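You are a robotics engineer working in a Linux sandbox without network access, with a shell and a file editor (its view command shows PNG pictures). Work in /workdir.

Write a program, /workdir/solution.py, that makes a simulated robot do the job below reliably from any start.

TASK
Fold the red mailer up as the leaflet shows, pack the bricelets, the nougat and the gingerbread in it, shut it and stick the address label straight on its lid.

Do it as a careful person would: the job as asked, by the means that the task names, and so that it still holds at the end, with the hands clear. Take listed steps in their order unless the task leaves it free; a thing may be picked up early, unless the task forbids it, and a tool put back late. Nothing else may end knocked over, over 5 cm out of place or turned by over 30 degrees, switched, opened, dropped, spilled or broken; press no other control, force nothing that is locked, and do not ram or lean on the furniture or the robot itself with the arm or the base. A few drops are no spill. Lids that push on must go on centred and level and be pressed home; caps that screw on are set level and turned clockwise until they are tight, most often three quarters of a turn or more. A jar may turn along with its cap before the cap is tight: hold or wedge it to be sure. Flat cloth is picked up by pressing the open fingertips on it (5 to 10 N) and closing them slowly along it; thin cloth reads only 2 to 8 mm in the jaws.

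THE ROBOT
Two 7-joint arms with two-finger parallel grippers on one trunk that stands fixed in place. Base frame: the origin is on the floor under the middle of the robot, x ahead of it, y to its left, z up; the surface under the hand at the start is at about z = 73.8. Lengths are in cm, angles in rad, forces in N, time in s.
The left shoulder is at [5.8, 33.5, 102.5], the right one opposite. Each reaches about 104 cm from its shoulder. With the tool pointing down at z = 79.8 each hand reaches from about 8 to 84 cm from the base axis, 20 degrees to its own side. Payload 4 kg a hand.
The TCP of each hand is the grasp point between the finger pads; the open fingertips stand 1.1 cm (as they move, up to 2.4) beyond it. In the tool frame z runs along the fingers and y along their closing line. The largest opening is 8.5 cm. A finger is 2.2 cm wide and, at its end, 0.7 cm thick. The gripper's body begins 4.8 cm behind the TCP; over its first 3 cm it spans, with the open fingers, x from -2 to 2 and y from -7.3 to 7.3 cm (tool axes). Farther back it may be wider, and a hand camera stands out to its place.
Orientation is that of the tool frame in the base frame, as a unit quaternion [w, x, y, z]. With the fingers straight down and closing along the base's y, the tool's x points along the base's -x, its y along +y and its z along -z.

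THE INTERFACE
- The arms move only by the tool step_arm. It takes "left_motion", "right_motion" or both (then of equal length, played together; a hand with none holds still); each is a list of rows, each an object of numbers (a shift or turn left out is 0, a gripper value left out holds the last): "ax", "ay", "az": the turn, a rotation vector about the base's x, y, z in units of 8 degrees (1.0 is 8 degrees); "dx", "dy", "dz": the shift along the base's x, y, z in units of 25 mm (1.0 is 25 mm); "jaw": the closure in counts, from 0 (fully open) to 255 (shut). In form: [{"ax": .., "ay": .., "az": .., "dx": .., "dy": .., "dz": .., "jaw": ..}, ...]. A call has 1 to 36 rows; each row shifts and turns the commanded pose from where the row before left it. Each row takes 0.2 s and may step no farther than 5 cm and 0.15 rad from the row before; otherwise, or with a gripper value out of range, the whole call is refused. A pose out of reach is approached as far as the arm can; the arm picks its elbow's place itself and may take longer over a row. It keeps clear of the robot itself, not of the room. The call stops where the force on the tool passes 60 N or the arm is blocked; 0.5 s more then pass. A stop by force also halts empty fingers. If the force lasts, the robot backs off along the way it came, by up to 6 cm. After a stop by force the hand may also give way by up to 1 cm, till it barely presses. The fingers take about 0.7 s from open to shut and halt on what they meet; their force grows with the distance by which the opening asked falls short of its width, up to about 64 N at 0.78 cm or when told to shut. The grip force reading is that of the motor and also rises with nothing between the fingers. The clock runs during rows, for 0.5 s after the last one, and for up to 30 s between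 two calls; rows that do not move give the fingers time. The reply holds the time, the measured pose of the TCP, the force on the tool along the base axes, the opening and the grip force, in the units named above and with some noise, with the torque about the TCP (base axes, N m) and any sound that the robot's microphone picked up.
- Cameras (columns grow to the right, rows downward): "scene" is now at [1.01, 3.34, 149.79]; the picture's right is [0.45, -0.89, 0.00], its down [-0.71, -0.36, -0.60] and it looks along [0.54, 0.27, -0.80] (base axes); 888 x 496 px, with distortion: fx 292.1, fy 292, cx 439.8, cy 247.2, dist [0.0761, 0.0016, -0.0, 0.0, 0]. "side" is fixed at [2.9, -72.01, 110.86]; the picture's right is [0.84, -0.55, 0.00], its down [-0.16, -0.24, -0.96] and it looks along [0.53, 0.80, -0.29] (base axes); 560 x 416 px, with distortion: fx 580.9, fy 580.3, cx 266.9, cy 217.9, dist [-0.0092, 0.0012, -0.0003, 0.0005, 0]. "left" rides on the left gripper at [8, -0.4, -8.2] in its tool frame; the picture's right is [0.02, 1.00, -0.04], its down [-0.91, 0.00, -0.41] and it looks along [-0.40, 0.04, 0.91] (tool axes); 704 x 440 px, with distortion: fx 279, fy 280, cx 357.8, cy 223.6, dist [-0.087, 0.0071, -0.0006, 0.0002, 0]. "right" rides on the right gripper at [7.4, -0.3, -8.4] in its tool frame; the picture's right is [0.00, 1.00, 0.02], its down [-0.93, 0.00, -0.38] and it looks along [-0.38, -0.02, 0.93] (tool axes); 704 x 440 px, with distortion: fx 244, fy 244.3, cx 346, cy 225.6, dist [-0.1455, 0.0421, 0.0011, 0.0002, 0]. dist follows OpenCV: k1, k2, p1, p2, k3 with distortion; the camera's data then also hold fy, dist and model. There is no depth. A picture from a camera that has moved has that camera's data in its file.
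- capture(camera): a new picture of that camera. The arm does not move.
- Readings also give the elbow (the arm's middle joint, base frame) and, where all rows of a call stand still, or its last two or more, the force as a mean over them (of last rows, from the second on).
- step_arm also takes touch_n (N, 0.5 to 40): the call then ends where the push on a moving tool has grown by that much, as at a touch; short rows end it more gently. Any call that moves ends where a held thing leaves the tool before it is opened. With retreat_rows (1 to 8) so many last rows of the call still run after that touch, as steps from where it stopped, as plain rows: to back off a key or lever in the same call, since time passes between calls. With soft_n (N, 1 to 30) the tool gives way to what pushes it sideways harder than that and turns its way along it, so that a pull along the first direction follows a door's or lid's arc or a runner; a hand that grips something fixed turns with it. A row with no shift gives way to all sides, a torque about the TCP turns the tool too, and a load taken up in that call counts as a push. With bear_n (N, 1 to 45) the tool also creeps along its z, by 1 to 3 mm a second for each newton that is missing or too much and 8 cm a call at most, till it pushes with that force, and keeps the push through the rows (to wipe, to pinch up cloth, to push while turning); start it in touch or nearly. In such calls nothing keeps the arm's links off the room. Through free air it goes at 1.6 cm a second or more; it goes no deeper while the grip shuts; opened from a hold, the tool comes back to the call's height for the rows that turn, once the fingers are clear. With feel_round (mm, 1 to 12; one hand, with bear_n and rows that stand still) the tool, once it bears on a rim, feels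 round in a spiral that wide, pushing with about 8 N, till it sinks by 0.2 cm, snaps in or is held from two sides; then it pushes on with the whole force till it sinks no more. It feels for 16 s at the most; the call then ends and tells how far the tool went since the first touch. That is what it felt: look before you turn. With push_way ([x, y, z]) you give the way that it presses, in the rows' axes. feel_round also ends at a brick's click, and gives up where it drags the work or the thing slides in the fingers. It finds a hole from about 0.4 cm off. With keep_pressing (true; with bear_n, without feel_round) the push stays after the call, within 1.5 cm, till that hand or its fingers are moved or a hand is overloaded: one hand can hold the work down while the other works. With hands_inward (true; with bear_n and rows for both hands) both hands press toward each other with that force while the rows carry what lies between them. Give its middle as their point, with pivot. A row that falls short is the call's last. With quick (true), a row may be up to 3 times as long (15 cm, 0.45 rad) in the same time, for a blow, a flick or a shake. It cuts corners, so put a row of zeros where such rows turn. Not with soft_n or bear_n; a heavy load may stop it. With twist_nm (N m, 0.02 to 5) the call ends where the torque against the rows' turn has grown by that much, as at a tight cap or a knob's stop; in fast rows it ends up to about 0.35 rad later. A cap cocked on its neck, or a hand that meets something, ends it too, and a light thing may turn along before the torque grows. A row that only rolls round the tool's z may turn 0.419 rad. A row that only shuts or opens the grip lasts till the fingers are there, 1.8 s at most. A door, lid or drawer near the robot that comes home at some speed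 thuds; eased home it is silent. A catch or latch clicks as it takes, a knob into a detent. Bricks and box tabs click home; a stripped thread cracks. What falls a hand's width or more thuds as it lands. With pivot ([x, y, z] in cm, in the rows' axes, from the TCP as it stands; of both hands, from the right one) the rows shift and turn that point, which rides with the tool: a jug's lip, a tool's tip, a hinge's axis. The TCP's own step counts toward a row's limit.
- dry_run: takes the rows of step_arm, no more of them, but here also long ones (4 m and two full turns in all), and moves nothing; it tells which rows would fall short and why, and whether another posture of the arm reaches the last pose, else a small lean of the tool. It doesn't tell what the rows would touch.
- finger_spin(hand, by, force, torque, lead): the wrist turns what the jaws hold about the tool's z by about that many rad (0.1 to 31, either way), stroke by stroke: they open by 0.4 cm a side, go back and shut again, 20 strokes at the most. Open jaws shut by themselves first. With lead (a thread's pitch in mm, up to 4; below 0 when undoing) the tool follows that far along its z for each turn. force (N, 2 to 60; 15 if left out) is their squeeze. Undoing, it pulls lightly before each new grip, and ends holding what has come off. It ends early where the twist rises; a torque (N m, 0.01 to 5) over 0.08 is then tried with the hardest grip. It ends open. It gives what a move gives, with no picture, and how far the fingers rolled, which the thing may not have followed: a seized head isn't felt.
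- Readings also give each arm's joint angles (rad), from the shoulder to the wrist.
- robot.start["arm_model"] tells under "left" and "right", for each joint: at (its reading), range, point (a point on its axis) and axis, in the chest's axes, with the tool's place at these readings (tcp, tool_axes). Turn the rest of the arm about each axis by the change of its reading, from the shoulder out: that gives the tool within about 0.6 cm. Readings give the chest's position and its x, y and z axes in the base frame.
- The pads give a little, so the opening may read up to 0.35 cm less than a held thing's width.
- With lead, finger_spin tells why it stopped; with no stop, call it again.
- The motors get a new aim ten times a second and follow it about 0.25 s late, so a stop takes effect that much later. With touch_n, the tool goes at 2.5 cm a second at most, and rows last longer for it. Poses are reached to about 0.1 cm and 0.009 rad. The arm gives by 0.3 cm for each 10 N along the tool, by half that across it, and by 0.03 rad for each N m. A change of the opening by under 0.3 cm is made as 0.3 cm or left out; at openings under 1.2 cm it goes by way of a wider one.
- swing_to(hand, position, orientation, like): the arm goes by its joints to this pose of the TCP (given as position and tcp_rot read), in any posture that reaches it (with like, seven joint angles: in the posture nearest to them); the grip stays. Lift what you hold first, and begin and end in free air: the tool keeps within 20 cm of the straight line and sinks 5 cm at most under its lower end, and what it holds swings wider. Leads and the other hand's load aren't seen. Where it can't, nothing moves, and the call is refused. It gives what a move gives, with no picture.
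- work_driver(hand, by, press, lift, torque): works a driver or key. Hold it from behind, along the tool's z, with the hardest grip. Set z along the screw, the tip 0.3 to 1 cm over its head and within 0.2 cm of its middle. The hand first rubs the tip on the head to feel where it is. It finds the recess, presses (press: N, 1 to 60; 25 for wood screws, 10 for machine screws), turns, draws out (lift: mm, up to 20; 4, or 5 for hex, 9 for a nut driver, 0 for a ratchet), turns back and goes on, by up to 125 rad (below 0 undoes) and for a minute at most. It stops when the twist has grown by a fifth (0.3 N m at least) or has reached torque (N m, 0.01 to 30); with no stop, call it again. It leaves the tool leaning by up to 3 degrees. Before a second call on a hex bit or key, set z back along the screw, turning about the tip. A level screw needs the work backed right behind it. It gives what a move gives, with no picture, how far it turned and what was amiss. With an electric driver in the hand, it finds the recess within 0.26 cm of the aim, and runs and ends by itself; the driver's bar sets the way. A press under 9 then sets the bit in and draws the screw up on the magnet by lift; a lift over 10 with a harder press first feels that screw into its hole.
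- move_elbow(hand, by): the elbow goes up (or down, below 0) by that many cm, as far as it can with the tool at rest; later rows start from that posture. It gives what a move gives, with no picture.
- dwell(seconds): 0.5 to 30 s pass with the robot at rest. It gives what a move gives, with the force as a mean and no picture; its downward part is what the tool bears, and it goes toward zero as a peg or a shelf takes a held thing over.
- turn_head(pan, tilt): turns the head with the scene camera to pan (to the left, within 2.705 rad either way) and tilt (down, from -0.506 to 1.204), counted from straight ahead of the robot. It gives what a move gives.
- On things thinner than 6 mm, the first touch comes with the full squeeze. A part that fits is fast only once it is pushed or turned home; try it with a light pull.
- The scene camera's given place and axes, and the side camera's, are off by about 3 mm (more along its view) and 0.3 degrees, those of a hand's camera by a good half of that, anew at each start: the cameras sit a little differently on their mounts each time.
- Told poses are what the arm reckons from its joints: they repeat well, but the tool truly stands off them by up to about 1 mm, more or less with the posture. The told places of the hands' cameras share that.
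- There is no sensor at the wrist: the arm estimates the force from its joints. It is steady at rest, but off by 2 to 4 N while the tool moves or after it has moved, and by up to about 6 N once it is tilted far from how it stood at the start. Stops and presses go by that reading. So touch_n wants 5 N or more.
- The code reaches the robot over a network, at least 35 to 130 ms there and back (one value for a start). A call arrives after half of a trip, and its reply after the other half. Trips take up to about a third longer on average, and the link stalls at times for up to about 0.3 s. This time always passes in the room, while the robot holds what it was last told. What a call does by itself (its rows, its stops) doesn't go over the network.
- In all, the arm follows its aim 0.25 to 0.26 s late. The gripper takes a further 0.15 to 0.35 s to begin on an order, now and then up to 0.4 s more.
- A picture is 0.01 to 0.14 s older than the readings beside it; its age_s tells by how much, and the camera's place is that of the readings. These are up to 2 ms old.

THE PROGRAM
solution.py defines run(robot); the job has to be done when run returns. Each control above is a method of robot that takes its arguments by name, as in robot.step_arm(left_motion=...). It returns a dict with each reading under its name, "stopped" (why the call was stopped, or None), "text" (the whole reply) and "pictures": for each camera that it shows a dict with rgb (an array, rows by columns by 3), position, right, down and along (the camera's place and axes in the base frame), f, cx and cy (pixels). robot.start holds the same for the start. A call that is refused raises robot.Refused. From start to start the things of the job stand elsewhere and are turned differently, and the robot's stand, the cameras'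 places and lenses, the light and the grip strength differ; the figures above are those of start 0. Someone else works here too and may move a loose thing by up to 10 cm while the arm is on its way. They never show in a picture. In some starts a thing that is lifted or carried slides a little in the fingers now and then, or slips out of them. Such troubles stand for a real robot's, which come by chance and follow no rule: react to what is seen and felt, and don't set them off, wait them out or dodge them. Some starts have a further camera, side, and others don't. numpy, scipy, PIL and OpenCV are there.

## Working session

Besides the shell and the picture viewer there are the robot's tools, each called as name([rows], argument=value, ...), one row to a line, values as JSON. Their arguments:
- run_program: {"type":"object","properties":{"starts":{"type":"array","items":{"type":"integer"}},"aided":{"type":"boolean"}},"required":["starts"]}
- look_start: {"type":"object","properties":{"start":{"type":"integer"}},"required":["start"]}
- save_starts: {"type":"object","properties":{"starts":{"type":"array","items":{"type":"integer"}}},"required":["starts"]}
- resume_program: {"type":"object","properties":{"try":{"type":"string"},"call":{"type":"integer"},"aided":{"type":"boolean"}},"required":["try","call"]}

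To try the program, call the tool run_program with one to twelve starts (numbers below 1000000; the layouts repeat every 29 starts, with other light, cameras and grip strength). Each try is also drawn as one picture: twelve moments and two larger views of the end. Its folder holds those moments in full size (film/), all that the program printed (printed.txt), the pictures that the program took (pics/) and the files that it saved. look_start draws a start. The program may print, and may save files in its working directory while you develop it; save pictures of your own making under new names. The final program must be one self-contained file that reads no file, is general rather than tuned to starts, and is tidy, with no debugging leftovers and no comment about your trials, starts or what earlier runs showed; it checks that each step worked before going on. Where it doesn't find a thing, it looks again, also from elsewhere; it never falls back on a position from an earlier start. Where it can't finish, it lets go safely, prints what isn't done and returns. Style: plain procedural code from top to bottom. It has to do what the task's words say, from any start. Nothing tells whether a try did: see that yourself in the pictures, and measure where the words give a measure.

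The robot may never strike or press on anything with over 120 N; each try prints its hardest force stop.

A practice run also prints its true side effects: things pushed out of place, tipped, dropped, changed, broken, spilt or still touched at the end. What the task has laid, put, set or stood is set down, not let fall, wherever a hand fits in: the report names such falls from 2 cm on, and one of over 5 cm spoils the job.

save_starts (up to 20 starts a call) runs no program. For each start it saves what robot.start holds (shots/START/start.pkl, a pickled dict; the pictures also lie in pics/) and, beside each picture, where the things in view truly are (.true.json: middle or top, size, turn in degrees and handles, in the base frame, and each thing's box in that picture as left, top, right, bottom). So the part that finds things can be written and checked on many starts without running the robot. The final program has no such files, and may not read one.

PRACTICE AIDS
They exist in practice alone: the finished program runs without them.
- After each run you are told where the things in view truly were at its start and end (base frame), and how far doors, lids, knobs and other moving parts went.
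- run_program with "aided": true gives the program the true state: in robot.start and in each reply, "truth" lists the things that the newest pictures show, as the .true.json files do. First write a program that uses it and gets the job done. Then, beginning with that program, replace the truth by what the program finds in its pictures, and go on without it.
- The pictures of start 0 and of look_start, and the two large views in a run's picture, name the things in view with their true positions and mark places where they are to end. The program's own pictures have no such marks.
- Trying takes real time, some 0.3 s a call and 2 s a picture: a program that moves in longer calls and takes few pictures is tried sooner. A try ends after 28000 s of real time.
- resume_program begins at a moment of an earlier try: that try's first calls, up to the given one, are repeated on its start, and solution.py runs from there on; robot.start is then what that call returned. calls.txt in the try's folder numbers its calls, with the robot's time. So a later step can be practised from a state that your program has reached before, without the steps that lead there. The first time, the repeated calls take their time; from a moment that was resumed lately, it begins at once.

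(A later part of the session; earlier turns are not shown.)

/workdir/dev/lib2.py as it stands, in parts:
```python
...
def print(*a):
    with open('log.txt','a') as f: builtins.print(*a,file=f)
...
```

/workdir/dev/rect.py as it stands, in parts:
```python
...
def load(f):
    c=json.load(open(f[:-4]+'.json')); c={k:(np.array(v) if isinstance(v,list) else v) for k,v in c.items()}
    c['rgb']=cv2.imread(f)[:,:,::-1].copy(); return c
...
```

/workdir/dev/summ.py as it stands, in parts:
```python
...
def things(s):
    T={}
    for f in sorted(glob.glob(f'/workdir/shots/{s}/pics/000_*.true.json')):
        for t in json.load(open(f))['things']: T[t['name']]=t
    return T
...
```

```bash
cd /workdir && cat dev/st1.py dev/st2.py dev/st3.py; cat dev/run.py; cat dev/B dev/L
```

```text
def down(azimuth,lean=(0,0)):
    """tool pointing down, wrist leaning toward (u,v); camera azimuth from +v toward +u"""
    return frame((-lean[0],-lean[1],-1),(sind(azimuth),cosd(azimuth),0))
def park(s): return at((s*24,8,24),down(-s*90))
def wall_tip(u,a,r=5.6): return vec(u,-5.85-r*cosd(a)-1.04-0.1*sind(a),r*sind(a)-0.36)
def stage_walls():
    ex,eyaw=EDGE[layout()]; n=vec(cosd(eyaw),sind(eyaw),0)
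    o=S['o']+n*(8.5-(S['o']-vec(ex,0,0))@n); B=turn(UP,eyaw-90)
    s=1 if o[1]>0 else -1; K,H=HAND[s],HAND[-s]; S['s']=s
    o0,B0=S['o'],S['B']; S['o'],S['B']=o,B
    move({H:[park(-s)],K:[park(s)]}); cap('scene')
    S['o'],S['B']=o0,B0
    R=down(0); c=(-s*3.8,2.5)
    go(H,at((*c,12),R,OPEN),at((*c,1.5),R,OPEN)); go(H,at((*c,-0.6),R,OPEN),step=0.5); st('press',H)
    for i in range(3):
        p,R,g=S['cmd'][H]; Q=B@S['B'].T
        go(H,(o+Q@(p-S['o']),Q@R,g),step=0.8,astep=0.05); setbox()
    st('drag',H)
    u=s*6
    R=down(180,(s*0.1,-0.35))
    go(K,at((u+s*5,-10,8),R),at((u,-15.2,2),R),at((u,-13.6,-2.9),R)); go(K,at((u,-13.0,-3.1),R),step=1); st('under',K)
    go(K,*[at(wall_tip(u,a,np.interp(a,[0,30],[6.1,5.6])),R) for a in span(0,120,6)],step=1); st('hooked',K)
    def tool(e): return turn((1,0,0),90-e)@down(-s*90,(s*0.45,0))
    def crease(th,r=11.7): return vec(s*5,5.85-r*cosd(th),0.1+r*sind(th))
    def grip(th,e,r=11.7): return at(crease(th,r)+4.2*vec(0,-cosd(e),sind(e)),tool(e))
    go(K,at((u,-11,4.5),R),at((u,-12,9.5),R)); st('free',K)
    go(K,at((s*7.5,-8,9.5),tool(90),OPEN),at((s*5,-8,4.3),tool(90),OPEN)); st('around',K)
    go(K,*[at((s*5,-5.85-2.15*g/OPEN,4.3),tool(90),g) for g in span(OPEN,0,1)]); dwell(0.5); st('pinched',K)
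    pull=np.clip(S['o'][0]-41,0,12)
    go(H,here(H,(0,0,3)))
    if pull:
        S['o']=S['o']-S['B'][:,1]*pull; go(K,grip(0,90),step=1.5)
    RH=down(s*90,(-s*0.55,0))
    go(H,at((-s*6,29,4),RH)); go(H,at((-s*6,29,-0.2),RH),step=0.6); st('lid')
    E=lambda th: np.interp(th,[0,90,150],[90,90,115])
    for a,b in ((0,140),(140,150),(150,155),(155,160)):
        go(K,*[grip(th,E(th),11.8) for th in span(a,b,5)]); cap(H); st(f'over {b}')
    cap('scene'); dwell(2)
    go(K,*[grip(th,E(th),11.8) for th in span(160,90,6)]); st('back')
    go(H,here(H,(0,0,3)),at((-s*22,20,15),RH),park(-s))
    go(K,*[grip(th,90,12) for th in span(90,0,6)]); st(f'down',K)
    go(H,at((-s*4,21,30),down(180))); go(H,at((-s*4,21,21),down(180))); go(H,at((-s*4,5.5,22.5),down(180)),step=1); st('nudge',H)
    go(H,at((-s*4,12,22.5),down(180)),step=0.5); st('nudged',H)
def holder(s): return down(-s*90,(s*0.45,0))
def hold(s,roll=0,wall=90):
    Q=turn((0,1,0),s*roll); e=vec(s*S.get('pivot',15.5),0,0); T=turn((1,0,0),90-wall)
    return at(e+Q@(vec(s*5,-5.85,0.1)+T@vec(0,0,4.2)-e),Q@T@holder(s))
def ear_tip(s,e,a,R,z,r=4.0):
    """s: side, e: -1 front / +1 back"""
    d=vec(s*cosd(a),-e*sind(a),0); n=vec(s*sind(a),e*cosd(a),0)
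    return vec(s*9.07,e*5.85,z)+r*d+n*(0.1+abs(n@R[:,0])*1.1+abs(n@R[:,1])*0.9)
def stage_ears(s):
    W=HAND[s]
    R=down(180,(s*1.2,0)); p=ear_tip(s,1,0,R,2.3)+vec(s*0.5,2.7,0)
    go(W,at(p-R[:,2]*8+vec(0,0,12),R),at(p-R[:,2]*5,R),at(p,R)); st('behind',W)
    RR=lambda a: down(180,(s*np.interp(a,[60,125],[1.2,0.8]),np.interp(a,[60,125],[0,-0.45])))
    go(W,*[at(ear_tip(s,1,x,RR(x),2.0,np.interp(x,[0,60],[4.5,4])),RR(x)) for x in span(0,162,12)],step=1); cap(W); st(f'ear',W)
    dwell(2)
    go(W,*[at(ear_tip(s,1,x,RR(150),2.0),RR(150)) for x in span(162,75,12)],at((s*13,0,3),RR(150)),step=1.5); st('left',W)
    R=down(180,(s*0.35,0)); p=ear_tip(s,-1,-10,R,3)
    go(W,at((s*14,-1,10),R),at((*p[:2],10),R),at(p,R))
    go(W,*[at(ear_tip(s,-1,x,R,3),R) for x in span(0,148,12)],step=1); st('ear',W); dwell(2)
    go(W,*[at(ear_tip(s,-1,x,R,3),R) for x in span(148,70,12)],at((s*14,-3,10),R),step=1.5); st('left',W)
def nudge(s):
    W=HAND[s]; R=down(180,(s*0.4,0))
    go(W,at((s*14,-3,28),R),at((s*6,19,28),R),at((s*6,19,21),R)); go(W,at((s*6,6,22.5),R),step=1); st('nudge',W)
    go(W,at((s*6,11,22.5),R),step=0.5); cap('scene'); st('nudged',W); go(W,at((s*9,13,28),R),at((s*22,-1,28),R))
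def stage_side(s,ro=12,ti=20):
    W,H=HAND[s],HAND[-s]
    R=down(180,(s*0.42,0)); back=R[:,1]*s*np.sign(R[0,1])
    def hook(a,roll=0,out=0):
        e=vec(-s*S.get('pivot',15.5),0,0); end=e+turn((0,1,0),-s*roll)@(vec(s*(9.3+14.55*cosd(a)),-1.5,14.55*sind(a))-e)
        return at(end+2.6*R[:,2]+1.35*back+vec(s*out,0,0),R)
    p=hook(-3,ro,1.5)
    move({H:[hold(-s,ro)],W:[(p[0]+8*UP,*p[1:])]}); st('rolled')
    go(W,p); go(W,hook(-3,ro),step=1); st('under',W)
    move({H:[hold(-s,ro*(1-f),90-ti*min(1,3*f)) for f in span(0,1,0.15)],W:[hook(38*f,ro*(1-f)) for f in span(0,1,0.15)]},step=1); st('up 35',W)
    go(W,*[hook(x) for x in span(38,88,4)]); st(f'up',W)
    go(H,hold(-s)); st('wall',W)
def roll_in(s):
    W,H=HAND[s],HAND[-s]; v=-1.5
    def over(b,g,t=23):
        r=np.interp(b,[0,90],[4.3,4.6])
        R=down(180,(s*np.tan(np.radians(t)),0)); off=0.1+max(0,0.7*cosd(b+t),1.35*cosd(b+t)-0.5*sind(b+t))
        q=vec(9.3-0.5*sind(b/2)-r*sind(b)+off*cosd(b),7.3+0.5*cosd(b/2)+r*cosd(b)+off*sind(b))
        return at((s*q[0],v,q[1]),R,g,-s*int(np.sign(R[0,1])))
    G=6.8; cap(W)
    go(W,*[over(0,g) for g in span(0,G,0.5)]); st('open',W)
    for a,b in ((0,45),(45,70),(70,90)):
        go(W,*[over(x,G) for x in span(a,b,6)]); st(f'over {b}',W)
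    R=down(180)
    def clamp(z,g,u=9.5): return at((s*u,v,z),R,g,s*int(np.sign(R[0,1])))
    for z,G in ((5.2,4.9),(4.5,4)):
        r=go(W,clamp(z,G),step=0.15,astep=0.04,touch_n=20); st(f'down {z}',W)
        if r['stopped']: return
    for g in (2.5,1.8,1.4,1.05,0.7,0.35,0):
        go(W,clamp(4.3,g)); r=dwell(0.5); st(f'shut {g} {r[W+"_grip_force"]}',W)
    go(W,at((s*9.1,v,4.3),R,3)); dwell(0.5); go(W,at((s*9.1,v,10),R,3)); cap(W); st('off',W)
def swap(s):
    """hand s lets go of the front wall and the other takes it"""
    A,B=HAND[s],HAND[-s]
    go(A,at((s*5,-5.85,4.3),holder(s),4)); go(A,at((s*8,-5.85,12),holder(s),4)); cap('scene'); st('let go',A)
    go(B,at((-s*9,-6,12),down(180),4))
    move({A:[at((s*24,-6,16),down(180))],B:[at((-s*8,-6.2,12),holder(-s),4)]}); cap('scene'); cap(B); st('above',B)
    go(B,at((-s*5,-6.2,4.3),holder(-s),4)); go(B,*[at((-s*5,-5.85-0.35*g/4,4.3),holder(-s),g) for g in span(4,0,1)]); dwell(0.5); st('pinched',B)
def pack():
    h='right'; z=0.2
    for n,sq in (('nougat',0.25),('bricelets',0.35),('gingerbread',0.35)):
        t=S['T'][n]; a=t['yaw']%180; L,W,Hh=t['size']
        R=frame(-UP,(cosd(a),sind(a),0)); c=vec(*t['centre'][:2],S['z']); g=W-sq
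        P=lambda zz,gg: (c+UP*(zz+tiplen(W)),R,gg)
        go(h,P(12,OPEN)); cap(h); go(h,P(3,W+2),P(0.4,W+2)); go(h,P(0.4,W+0.5),P(0.4,g)); r=dwell(0.5)
        print(n,W,gap(h),r[h+'_grip_force'],force(h)); go(h,P(10,g)); r=dwell(1); print(gap(h),r[h+'_grip_force'],force(h)); cap(h)
        R2=down(-90,(0,-0.09))
        go(h,at((20,-2,10),R2,g),at((0,-2,10),R2,g),at((0,-0.3,7,),R2,g)); go(h,at((0,0.2,z+0.9),R2,g),step=1.5); st('in',h)
        go(h,here(h,g=W+0.7)); dwell(0.5); go(h,at((0,-0.5,8),R2,W+0.7),at((0,-2,12),R2,W+0.7),step=2); st('out',h)
        t=S['T'][n]; print(S['B'].T@(vec(*t['centre'])-S['o']),t['yaw'],t['tilt'])
        go(h,at((22,-2,12),R2,W+0.7)); z+=Hh
FINGER=np.array([(x*a,y*b,c) for x in (-1,1) for y in (-1,1) for a,b,c in ((1.1,0.7,0),(0.7,1.35,-0.5))])
def standoff(n,R): return 0.1+np.max(-(FINGER@R.T)@n)
def corner(lam,bw=84): return vec(0,5.85+7.2*cosd(bw)-11.4*sind(lam),0.1+7.2*sind(bw)+11.4*cosd(lam))
def tuck(s,lam,tau,r=3.6,g=0):
    R=turn((1,0,0),tau)@down(-s*90,(s*0.35,0))
    return at(corner(lam)+vec(s*(3.5+0.35*(r-3.6)),-r*sind(tau),r*cosd(tau)),R,g)
def wing(s):
    W,H=HAND[s],HAND[-s]
    RR=lambda a: down(180,(s*0.45,np.interp(a,[60,165],[0,-0.4])))
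    def P(a,z=13.8,r=4.6):
        n=vec(s*sind(a),cosd(a),0); return at(vec(s*8.5,6.9,z)+r*vec(s*cosd(a),-sind(a),0)+n*standoff(n,RR(a)),RR(a))
    move({H:[at((-s*20,0,26),down(180,(-s*0.35,0)),5),tuck(-s,-2.5,0,9,5)],W:[at((s*22,2,18),RR(0)),at((s*19,10.5,15),RR(0))]})
    move({H:[tuck(-s,-2.5,0,3.6,5)],W:[P(-25)]}); go(H,*[tuck(-s,-2.5,0,3.6,g) for g in span(5,0,1)]); dwell(0.5); cap('scene'); st('tuck held')
    go(W,*[P(a) for a in span(-25,170,12)]); dwell(3); st('wing',W)
    go(W,*[P(a) for a in span(171,80,10)],at((s*20,0,17),RR(0))); cap('scene'); st('wing left',W)
def prefold(s):
    H,B=HAND[s],HAND[-s]; R=down(180,(0,-0.25)); u=-s*9.08
    go(B,at((-s*16,-4,14),R,3),at((u,-4.5,10),R,3),at((u,-3.6,5.3),R,3)); go(B,at((u,-3.6,5.3),R,0)); st('side held',B)
    go(H,*[tuck(s,-2.5-17.5*f,75*f) for f in span(0,1,0.1)]); dwell(3); st('prefold',H)
    go(H,*[tuck(s,-20+16*f,75-25*f) for f in span(0,1,0.2)]); go(H,tuck(s,-4,50,3.6,4)); go(H,tuck(s,-4,50,9,4)); st('let go',H)
    go(B,at((u,-3.6,5.3),R,3)); go(B,at((u,-4.5,10),R,3),at((-s*20,-3,12),R,3)); cap('scene'); st('side free',B)
def shut(s):
    W,B=HAND[s],HAND[-s]
    def tool(beta): return turn((1,0,0),beta)@down(s*90,(s*0.4,0))
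    def straddle(lam,phi,r,beta,g=None,off=0):
        R=tool(beta); tau=lam+phi; n=vec(0,cosd(tau),sind(tau))
        f=corner(lam,88)+r*vec(0,-sind(tau),cosd(tau))+n*(0.1+off+max(0,0.7*cosd(tau-beta),1.35*cosd(tau-beta)-0.5*sind(tau-beta)))
        g=g or min(OPEN,r*sind(phi)/cosd(lam-beta)+0.2)
        return at(f+vec(s*1.8,-0.4*sind(beta),0.4*cosd(beta)),R,g,-int(np.sign(R[1,1])))
    def rear(lam,l,beta,g):
        R=tool(beta); f=corner(lam,88)+(11.4-l)*vec(0,sind(lam),-cosd(lam))+0.1*vec(0,cosd(lam),sind(lam))
        return at(f+vec(s*1.8,-0.4*sind(beta),0.4*cosd(beta)),R,g,int(np.sign(R[1,1])))
    RB=down(0,(-s*0.15,0.1))
    move({W:[at((s*8,-3,28),down(180,(s*0.4,-0.3)),OPEN),straddle(-4,51,2.5,0,OPEN,5)],B:[at((-s*24,4,14),down(s*90),OPEN),at((-s*24,12,12),down(0),OPEN)]}); st('over',W)
    go(W,*[straddle(-4+54*f,54+12*f,2.0+0.8*f,0,OPEN) for f in span(0,1,0.1)]); cap(W); st('half',W)
    go(B,at((-s*18,11,6),RB,OPEN),at((0,10.5,5),RB,OPEN)); go(B,at((0,7.0,5),RB,OPEN),step=1); st('backed')
    for a,b in ((0,0.5),(0.5,1)):
        go(W,*[straddle(50+2*f,66+44*f,2.8+0.8*f,17*f) for f in span(a,b,0.12)]); cap(W); st('curled')
    go(W,*[straddle(52+16*f,110-6*f,3.6-0.4*f,17+10*f) for f in span(0,1,0.2)]); cap(W); st('in',W)
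    go(W,rear(69,8.1,20,4.3)); st('eased',W); go(B,at((0,11,8),RB,OPEN),at((-s*16,12,18),RB,OPEN))
    go(W,rear(69,8.1,15,4.6),rear(70,8.1,0,6.5),rear(72,8.1,0,OPEN),step=0.5,astep=0.06); cap(W); st('off',W)
    go(W,*[rear(x,8.1,0,OPEN) for x in span(72,93,2)],touch_n=10); cap('scene'); st('pressed',W)
    go(W,here(W,(0,0,4)),at((s*12,-5,18),down(180),OPEN)); dwell(2); cap('scene'); cap(W); st('end',W)
def label():
    h='left'; box=S['o'],S['B']; t=S['T']['address label']; S['o']=vec(*t['centre']); S['B']=turn(UP,t['yaw']); psi=62
    d=vec(sind(psi),cosd(psi),0); R=frame(d,(d[1],-d[0],0)); c=vec(-2.8,-3.9,0)
    def sw(w):
        q=Rot.from_matrix(w[1]).as_quat(); r=note(S['robot'].swing_to(hand=h,position=w[0].tolist(),orientation=[q[3],*q[:3]])); S['cmd'][h]=(*pose(h),w[2]); print(r[h+'_joint angles'],r[h+'_elbow'])
    def lab(tag):
        t=S['T']['address label']; print('#',S['n'],tag,tip(h),gap(h),force(h),'R',tip('right'),force('right'),'label',S['B'].T@(vec(*t['centre'])-S['o']),t['yaw'],t['tilt'],np.array(t['foot_top_z'])-S['o'][2],'box',S['T']['red mailer']['centre'],S['T']['red mailer']['yaw'])
    go(h,here(h,g=2)); sw(at(c-6*d+8*UP,R,2))
    go(h,at(c-5*d,R,2)); go(h,at(c,R,2),step=1); go(h,at(c,R,0)); lab('pinched')
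    go(h,*[at(c+vec(*p),R) for p in ((0,0.1,1),(0.3,0.5,2.5),(0.8,1,4),(1.5,2,6),(1.5,2,9))],step=0.6); lab('up')
    S['o'],S['B']=box
    def lay(back,z,pitch): return at(vec(2-2.8,-3.9,7.35+z)+back*d,frame(d*cosd(pitch)-UP*sind(pitch),(d[1],-d[0],0)))
    RR=down(-90,(0.3,0))
    move({h:[lay(2,9,5)],'right':[at((14,2,20),RR)]}); cap('right'); lab('above')
    go(h,lay(2,5,11),step=0.5); cap('right'); cap(h); lab('touch')
    go(h,lay(1,3.3,20),step=0.4); cap(h); lab('lower')
    go(h,lay(0.3,1.7,29),step=0.4); cap('right'); cap(h); lab('flat')
    RR=down(90)
    go('right',at((12,3,16),RR,3.5),at((3.5,0.5,10),RR,3.5))
    for z in (7.6,7.0):
        go('right',at((3.5,0.5,z),RR,3.5),step=0.4); lab('pressed')
    dwell(1); cap(h)
    go(h,here(h,(0,0,0.6),g=1.5)); lab('opened'); cap(h)
    for i in range(5):
        go(h,here(h,-0.8*d),step=0.2); lab('drawn')
        if i in (1,4): cap(h)
    go(h,here(h,(-8,-2,5))); go('right',at((3.5,0.5,13),RR,3.5)); cap('scene'); lab('left')
    for u in (1,-1.8,6):
        go('right',at((u,0,10),RR,5.5)); go('right',at((u,0,7.0),RR,5.5),step=0.6); lab('dab'); st('dab','right'); go('right',at((u,0,9),RR,5.5))
    go('right',at((0,0,22),RR,5)); cap('right'); cap('scene'); cap(h); lab('end'); st('end'); print(S['T']['address label'])
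def run(robot):
    init(robot); cap('scene'); S['z']=73.45; setbox(); label()
#!/bin/sh
# build solution.py from parts: dev/B part...
cd /workdir/dev; cat "$@" > ../solution.py
#!/bin/bash
ls -d /workdir/runs/* | tail -${1:-1} | head -1
```

```bash
cd /workdir && cat dev/fake.py dev/rect.py dev/summ.py dev/mont.py; ls dev shots shots/0 shots/0/pics
```

```text
"""Kinematics-only stand-in for the robot: python3 dev/fake.py start [file]"""
import numpy as np, pickle, sys, json, runpy, os
sys.path.insert(0,'/workdir/dev')
from scipy.spatial.transform import Rotation as Rot
from summ import things
def rod(a,t):
    K=np.array([[0,-a[2],a[1]],[a[2],0,-a[0]],[-a[1],a[0],0]]); return np.eye(3)+np.sin(t)*K+(1-np.cos(t))*K@K
class Arm:
    def __init__(s,m,chest):
        s.at=np.array(m['at']); s.lim=np.array(m['range']); s.pt=np.array(m['point'])+chest; s.ax=np.array(m['axis']); s.ax/=np.linalg.norm(s.ax,axis=1)[:,None]
        s.tcp=np.array(m['tcp'])+chest; s.R0=Rot.from_matrix(np.array(m['tool_axes']).T).as_matrix(); s.q=s.at.copy()
    def fk(s,q):
        R=np.eye(3); t=np.zeros(3); P=[];A=[]
        for i in range(7):
            P.append(R@s.pt[i]+t); A.append(R@s.ax[i]); Ri=rod(s.ax[i],q[i]-s.at[i]); t=t+R@(s.pt[i]-Ri@s.pt[i]); R=R@Ri
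        return R@s.tcp+t,R@s.R0,np.array(P),np.array(A)
    def ik(s,p,R,q=None,n=40):
        q=(s.q if q is None else q).copy()
        for it in range(n):
            p0,R0,P,A=s.fk(q); e=np.r_[(p-p0)/30,Rot.from_matrix(R@R0.T).as_rotvec()]
            if np.linalg.norm(e)<1e-4: break
            J=np.vstack([np.cross(A,p0-P).T/30,A.T]); free=np.ones(7)
            for k in range(3):
                Jf=J*free; dq=Jf.T@np.linalg.solve(Jf@Jf.T+1e-3*np.eye(6),e)
                bad=((q<=s.lim[:,0]+1e-6)&(dq<0))|((q>=s.lim[:,1]-1e-6)&(dq>0))
                if not bad.any(): break
                free[bad]=0
            q=np.clip(q+dq*min(1,0.3/max(1e-9,abs(dq).max())),s.lim[:,0],s.lim[:,1])
        return q,np.linalg.norm(e[:3])*30,np.linalg.norm(e[3:])
def segdist(a,b,c,d):
    t=np.linspace(0,1,12)[:,None]; return np.linalg.norm((a+(b-a)*t)[:,None]-(c+(d-c)*t)[None],axis=2).min()
from scipy.spatial import cKDTree
from functools import lru_cache
def boxpts(x,y,z,d=0.8):
    g=np.stack(np.meshgrid(*[np.linspace(a,b,int(abs(b-a)/d)+2) for a,b in (x,y,z)],indexing='ij'),-1); m=np.ones(g.shape[:3],bool); m[1:-1,1:-1,1:-1]=False
    return g[m]
def tube(a,b,r,d=1.2):
    a=np.array(a,float);b=np.array(b,float); n=(b-a)/np.linalg.norm(b-a); e=np.cross(n,[0.3,0.5,0.81]); e/=np.linalg.norm(e); f=np.cross(n,e)
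    t=np.linspace(0,6.283,int(6.3*r/d)+1)[:-1,None]
    return (np.linspace(a,b,int(np.linalg.norm(b-a)/d)+2)[:,None]+r*(np.cos(t)*e+np.sin(t)*f)).reshape(-1,3)
@lru_cache(None)
def handpts(g):
    t=1.1+np.sqrt(5.75**2-(3.7-(8.54-g)/2)**2)-4.4; y=g/2; k=g/8.5
    a=np.array([y+2.3,t-4.9]); b=np.array([5.6+1.1*min(1,2*k),-6.3-2.3*k]); c=np.array([y+0.7,t-4.4]); e=np.array([1.3,-7.7])
    F=[boxpts((-1.1,1.1),(y,y+0.7),(t-3.75,t),0.5),boxpts((-.7,.7),(y+.7,y+1.35),(t-3.75,t-0.5),0.5),boxpts((-1.4,1.4),(y,y+2.9),(t-5.3,t-4.1))]
    for w in np.linspace(0,1,7):
        p=a+(b-a)*w; F.append(tube((-1.8,*p),(1.8,*p),0.7,0.8)); p=c+(e-c)*w; F.append(tube((-2,*p),(2,*p),0.6,0.8))
    F=np.vstack(F)
    return np.vstack([F,F*[1,-1,1],boxpts((-1.5,1.5),(-2.3,2.3),(-7,-4.8)),boxpts((-1.5,1.5),(-4.2,4.2),(-10.3,-7)),tube((0,0,-10.3),(0,0,-16),3.8),tube((0,0,-16),(0,0,-35),4.6),
      boxpts((-5.7,-3),(-2,2),(-12.3,-8.4)),boxpts((6.5,10.3),(-1.5,1.5),(-11.6,-8.3)),boxpts((3.8,7),(-.6,.6),(-12.8,-10.5)),boxpts((3.8,9),(-4.6,4.6),(-18,-14))])
class Fake:
    class Refused(Exception): pass
    def __init__(s,n):
        s.start=pickle.load(open(f'/workdir/shots/{n}/start.pkl','rb')); s.T=things(n); s.start['truth']=list(s.T.values())
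        s.arm={h:Arm(s.start['arm_model'][h],np.array(s.start['chest position'])) for h in ('left','right')}
        s.cmd={h:a.fk(a.q)[:2] for h,a in s.arm.items()}; s.gap={'left':8.51,'right':8.51}; s.t=0; s.n=0
    def reply(s,text=''):
        r=dict(stopped=None,text=text or 'taken',t=round(s.t,1),truth=s.start['truth'],pictures={})
        for h,a in s.arm.items():
            p,R,P,A=a.fk(a.q); q=Rot.from_matrix(R).as_quat()
            r.update({h+'_position':list(p),h+'_tcp_rot':[q[3],*q[:3]],h+'_contact_force':[0,0,0],h+'_torque':[0,0,0],h+'_finger_gap':s.gap[h],h+'_grip_force':0,h+'_joint angles':np.round(a.q,3).tolist(),h+'_elbow':list(P[3])})
        return r
    def clear(s):
        L=[]
        for h,a in s.arm.items():
            p,R,P,A=a.fk(a.q); L.append(np.vstack([p+handpts(round(s.gap[h]*2)/2)@R.T,tube(P[1],P[3],4.8,2.5),tube(P[3],P[5],4.6,2.5)]))
        s.pts=L
        return cKDTree(L[0]).query(L[1],distance_upper_bound=4)[0].min()
    def step_arm(s,left_motion=None,right_motion=None,**kw):
        M={h:m for h,m in (('left',left_motion),('right',right_motion)) if m}; s.n+=1; msg={}; cm=9
        for i in range(len(next(iter(M.values())))):
            for h,m in M.items():
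                w=m[i]; p,R=s.cmd[h]; d=np.array([w.get(k,0) for k in ('dx','dy','dz')])*2.5; rv=np.radians([8*w.get(k,0) for k in ('ax','ay','az')])
                assert np.linalg.norm(d)<=5 and np.linalg.norm(rv)<=0.15
                s.cmd[h]=(p+d,Rot.from_rotvec(rv).as_matrix()@R); a=s.arm[h]; a.q,ep,er=a.ik(*s.cmd[h])
                if 'jaw' in w: s.gap[h]=8.51*(1-w['jaw']/255)
                if ep>0.2 or er>0.02: msg[h]=f'{h} short row {i} {ep:.1f}cm {er:.2f}rad q={np.round(a.q,2)}'
            c=s.clear()
            if c<2 and c<cm: cm=c; msg['c']=f'arms close {c:.1f} row {i}'
            s.t+=0.2
        s.t+=0.6
        s.nm=getattr(s,'nm',0)+bool(msg)
        if msg and s.nm<8: print('FAKE call',s.n,*msg.values())
        for h in msg:
            if h in s.arm: s.cmd[h]=s.arm[h].fk(s.arm[h].q)[:2]
        return s.reply()
    def dwell(s,seconds): s.t+=seconds; s.n+=1; return s.reply()
    def turn_head(s,pan,tilt): s.n+=1; return s.reply()
    def capture(s,camera): s.n+=1; return dict(stopped=None,text='taken',pictures={camera:s.start['pictures'].get(camera)})
if __name__=='__main__':
    f=os.path.abspath(sys.argv[2] if len(sys.argv)>2 else '/workdir/solution.py'); os.makedirs('/tmp/fk',exist_ok=True); os.chdir('/tmp/fk')
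    if os.path.exists('log.txt'): os.remove('log.txt')
    runpy.run_path(f)['run'](Fake(int(sys.argv[1])))
import numpy as np, cv2, json
def load(f):
    c=json.load(open(f[:-4]+'.json')); c={k:(np.array(v) if isinstance(v,list) else v) for k,v in c.items()}
    c['rgb']=cv2.imread(f)[:,:,::-1].copy(); return c
def project(c,P):
    d=np.asarray(P,float)-c['position']; z=d@c['along']; x=d@c['right']/z; y=d@c['down']/z
    k1,k2,p1,p2,k3=c.get('dist',np.zeros(5)); r=x*x+y*y; g=1+r*(k1+r*(k2+r*k3))
    u=x*g+2*p1*x*y+p2*(r+2*x*x); v=y*g+p1*(r+2*y*y)+2*p2*x*y
    return np.stack([c['cx']+c['f']*u,c['cy']+c.get('fy',c['f'])*v],-1)
import json,pickle,glob,sys
def things(s):
    T={}
    for f in sorted(glob.glob(f'/workdir/shots/{s}/pics/000_*.true.json')):
        for t in json.load(open(f))['things']: T[t['name']]=t
    return T
if __name__=='__main__':
  for s in sys.argv[1:]:
    T=things(s)
    print('==',s)
    for n,t in T.items():
        if 'size' in t and 'centre' in t: print('  ',n,t['centre'],t['size'],t['yaw'],t['tilt'])
import sys
from PIL import Image, ImageDraw
# usage: mont.py out cols scale rot files...
out,cols,scale,rot=sys.argv[1],int(sys.argv[2]),float(sys.argv[3]),int(sys.argv[4])
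ims=[]
for f in sys.argv[5:]:
    m=Image.open(f).convert('RGB')
    if rot and ('left' in f or 'right' in f): m=m.rotate(180)
    m=m.resize((int(m.width*scale),int(m.height*scale)),Image.LANCZOS)
    ImageDraw.Draw(m).text((3,3),f.split('/')[-1],fill=(255,255,0)); ims.append(m)
w=max(m.width for m in ims);h=max(m.height for m in ims)
W=Image.new('RGB',(w*cols,h*((len(ims)+cols-1)//cols)))
for i,m in enumerate(ims): W.paste(m,(w*(i%cols),h*(i//cols)))
W.save(out)
dev:
B
L
fake.py
lib0.py
lib1.py
lib2.py
mont.py
rect.py
run.py
st1.py
st2.py
st3.py
summ.py

shots:
0
1
10
11
2
3
4
5
6
7
8
9

shots/0:
pics
start.pkl

shots/0/pics:
000_left.json
000_left.png
000_left.true.json
000_right.json
000_right.png
000_right.true.json
000_scene.json
000_scene.png
000_scene.true.json
000_side.json
000_side.png
000_side.true.json
```

```bash
cd /workdir && python3 dev/mont.py v/sc_a.png 2 1 0 shots/{0,1,2,3,4,5}/pics/000_scene.png && python3 dev/mont.py v/sc_b.png 2 1 0 shots/{6,7,8,9,10,11}/pics/000_scene.png && python3 - <<'E'
import pickle,sys
sys.path.insert(0,'dev')
from summ import things
for s in range(12):
    d=pickle.load(open(f'shots/{s}/start.pkl','rb'))
    T=things(s)
    print(s,'head',d['head pan, tilt'],'L',d['left_position'],'R',d['right_position'],list(d['pictures']))
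    print('   ',d['left_joint angles'],d['right_joint angles'])
    print('   ',*[f"{n[:6]}({T[n]['centre'][0]:.0f},{T[n]['centre'][1]:.0f},{T[n]['yaw']:.0f})" for n in T if n in('red mailer','bricelets','nougat','gingerbread','address label','label feeder','leaflet') ])
print(list(T)); print(d.keys())
E
```

```text
0 head [0.468, 0.927] L [48.87, 23.74, 103.74] R [50.24, -20.52, 104.14] ['scene', 'right', 'left', 'side']
    [-0.325, 0.438, -0.815, 1.473, 0.319, 1.37, 2.634] [-0.283, 0.524, -0.927, 1.389, 0.414, 1.433, 2.508]
    red ma(41,11,-86) bricel(35,-22,-73) nougat(47,-26,56) ginger(58,-21,56) addres(48,40,-64) label (51,42,-64)
1 head [0.056, 1.061] L [52.35, 14.67, 102.43] R [48.34, -24.84, 106.95] ['scene', 'right', 'left', 'side']
    [0.021, 0.545, -0.614, 1.293, 0.305, 1.396, 2.522] [-0.517, 0.522, -1.175, 1.41, 0.478, 1.518, 2.508]
    red ma(51,2,-77) bricel(47,-38,49) nougat(57,-30,131) ginger(71,-26,1) addres(56,34,-114) label (59,32,-114)
2 head [0.113, 1.045] L [44.94, 10.01, 107.5] R [44.0, -31.9, 107.23] ['scene', 'right', 'left', 'side']
    [0.283, 0.367, -0.374, 1.34, 0.131, 1.457, 2.491] [-0.894, 0.553, -1.506, 1.56, 0.553, 1.546, 2.525]
    red ma(49,-9,-109) bricel(43,-31,1) nougat(60,-36,103) ginger(70,-38,-128) addres(47,34,-98)
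3 head [0.051, 0.997] L [43.53, 14.79, 104.64] R [48.71, -24.07, 104.96] ['scene', 'right', 'left', 'side']
    [-0.042, 0.344, -0.688, 1.524, 0.22, 1.353, 2.477] [-0.478, 0.532, -1.127, 1.447, 0.478, 1.461, 2.496]
    red ma(43,6,-76) bricel(37,-24,85) nougat(54,-27,-121) ginger(62,-18,-58) addres(50,44,-80)
4 head [0.005, 1.072] L [37.59, 0.33, 103.92] R [53.77, -38.76, 102.01] ['scene', 'right', 'left', 'side']
    [0.799, 0.36, -0.002, 1.435, 0.0, 1.347, 2.342] [0.52, 0.607, 1.133, 1.412, -0.546, 1.463, -2.543]
    red ma(42,-5,-120) bricel(30,-39,134) nougat(40,-36,-85) ginger(51,-35,-29) addres(52,29,-81)
5 head [0.08, 1.194] L [50.51, 20.02, 105.3] R [53.95, -32.03, 97.24] ['scene', 'right', 'left', 'side']
    [-0.232, 0.504, -0.86, 1.347, 0.379, 1.459, 2.534] [-0.606, 0.744, -1.164, 1.47, 0.688, 1.377, 2.548]
    red ma(46,6,-64) bricel(44,-33,59) nougat(55,-27,-74) ginger(64,-30,-114) addres(51,39,-88) label (55,39,-88)
6 head [0.019, 0.908] L [44.0, 13.28, 104.38] R [47.77, -25.95, 106.39] ['scene', 'right', 'left', 'side']
    [0.0, 0.372, -0.686, 1.497, 0.239, 1.356, 2.44] [-0.576, 0.527, -1.223, 1.45, 0.494, 1.503, 2.506]
    red ma(58,1,-93) bricel(50,-32,-101) nougat(58,-37,-109) ginger(74,-37,1) addres(68,36,-60)
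7 head [0.072, 0.925] L [44.84, 10.36, 107.5] R [47.47, -26.46, 106.75] ['scene', 'right', 'left', 'side']
    [0.278, 0.358, -0.368, 1.351, 0.127, 1.456, 2.501] [-0.614, 0.55, -1.297, 1.454, 0.529, 1.527, 2.478]
    red ma(53,6,-114) bricel(50,-34,142) nougat(61,-28,-87) ginger(70,-25,-76) addres(61,40,-92)
8 head [-0.133, 1.021] L [45.68, 5.12, 99.79] R [44.97, -47.89, 108.82] ['scene', 'right', 'left', 'side']
    [0.387, 0.485, -0.354, 1.412, 0.169, 1.274, 2.388] [0.302, 0.323, 0.948, 1.454, -0.26, 1.497, -2.501]
    red ma(43,-8,-80) bricel(38,-42,-103) nougat(46,-43,-84) ginger(59,-38,-58) addres(40,30,-58) label (43,32,-58)
9 head [-0.07, 0.918] L [45.69, 5.36, 100.0] R [57.14, -49.8, 97.6] ['scene', 'right', 'left', 'side']
    [0.382, 0.478, -0.353, 1.414, 0.164, 1.278, 2.395] [0.086, 0.672, 0.77, 1.276, -0.459, 1.37, -2.48]
    red ma(58,-4,-64) bricel(48,-40,94) nougat(59,-41,-104) ginger(68,-35,-66) addres(57,30,-95) label (61,30,-95)
10 head [0.223, 0.829] L [52.04, 15.7, 99.06] R [47.88, -25.77, 107.26] ['scene', 'right', 'left', 'side']
    [-0.019, 0.557, -0.632, 1.396, 0.332, 1.293, 2.512] [-0.576, 0.538, -1.25, 1.422, 0.503, 1.536, 2.498]
    red ma(57,8,-131) bricel(54,-38,90) nougat(63,-32,-96) ginger(76,-35,111) addres(57,37,-88) label (61,37,-88)
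11 head [0.072, 1.061] L [53.78, 7.93, 96.9] R [55.18, -40.89, 100.48] ['scene', 'right', 'left', 'side']
    [0.272, 0.641, -0.384, 1.251, 0.23, 1.293, 2.489] [0.445, 0.658, 1.119, 1.382, -0.586, 1.456, -2.491]
    red ma(41,1,-42) bricel(37,-38,-167) nougat(48,-33,-87) ginger(58,-30,169) addres(38,38,-69)
['red mailer', 'bricelets', 'red mailer inside', 'nougat', 'gingerbread', 'address label', 'red mailer back wall', 'red mailer lid', 'red mailer right lid wing', 'red mailer right back ear', 'red mailer tuck flap', 'red mailer right outer wall', 'red mailer left lid wing', 'red mailer left back ear', 'red mailer right wall top', 'red mailer right inner wall']
dict_keys(['stopped', 'text', 't', 'left_position', 'left_tcp_rot', 'left_contact_force', 'left_torque', 'left_finger_gap', 'left_grip_force', 'left_joint angles', 'left_elbow', 'right_position', 'right_tcp_rot', 'right_contact_force', 'right_torque', 'right_finger_gap', 'right_grip_force', 'right_joint angles', 'right_elbow', 'chest position', 'chest axes', 'head pan, tilt', 'pictures', 'arm_model'])
```

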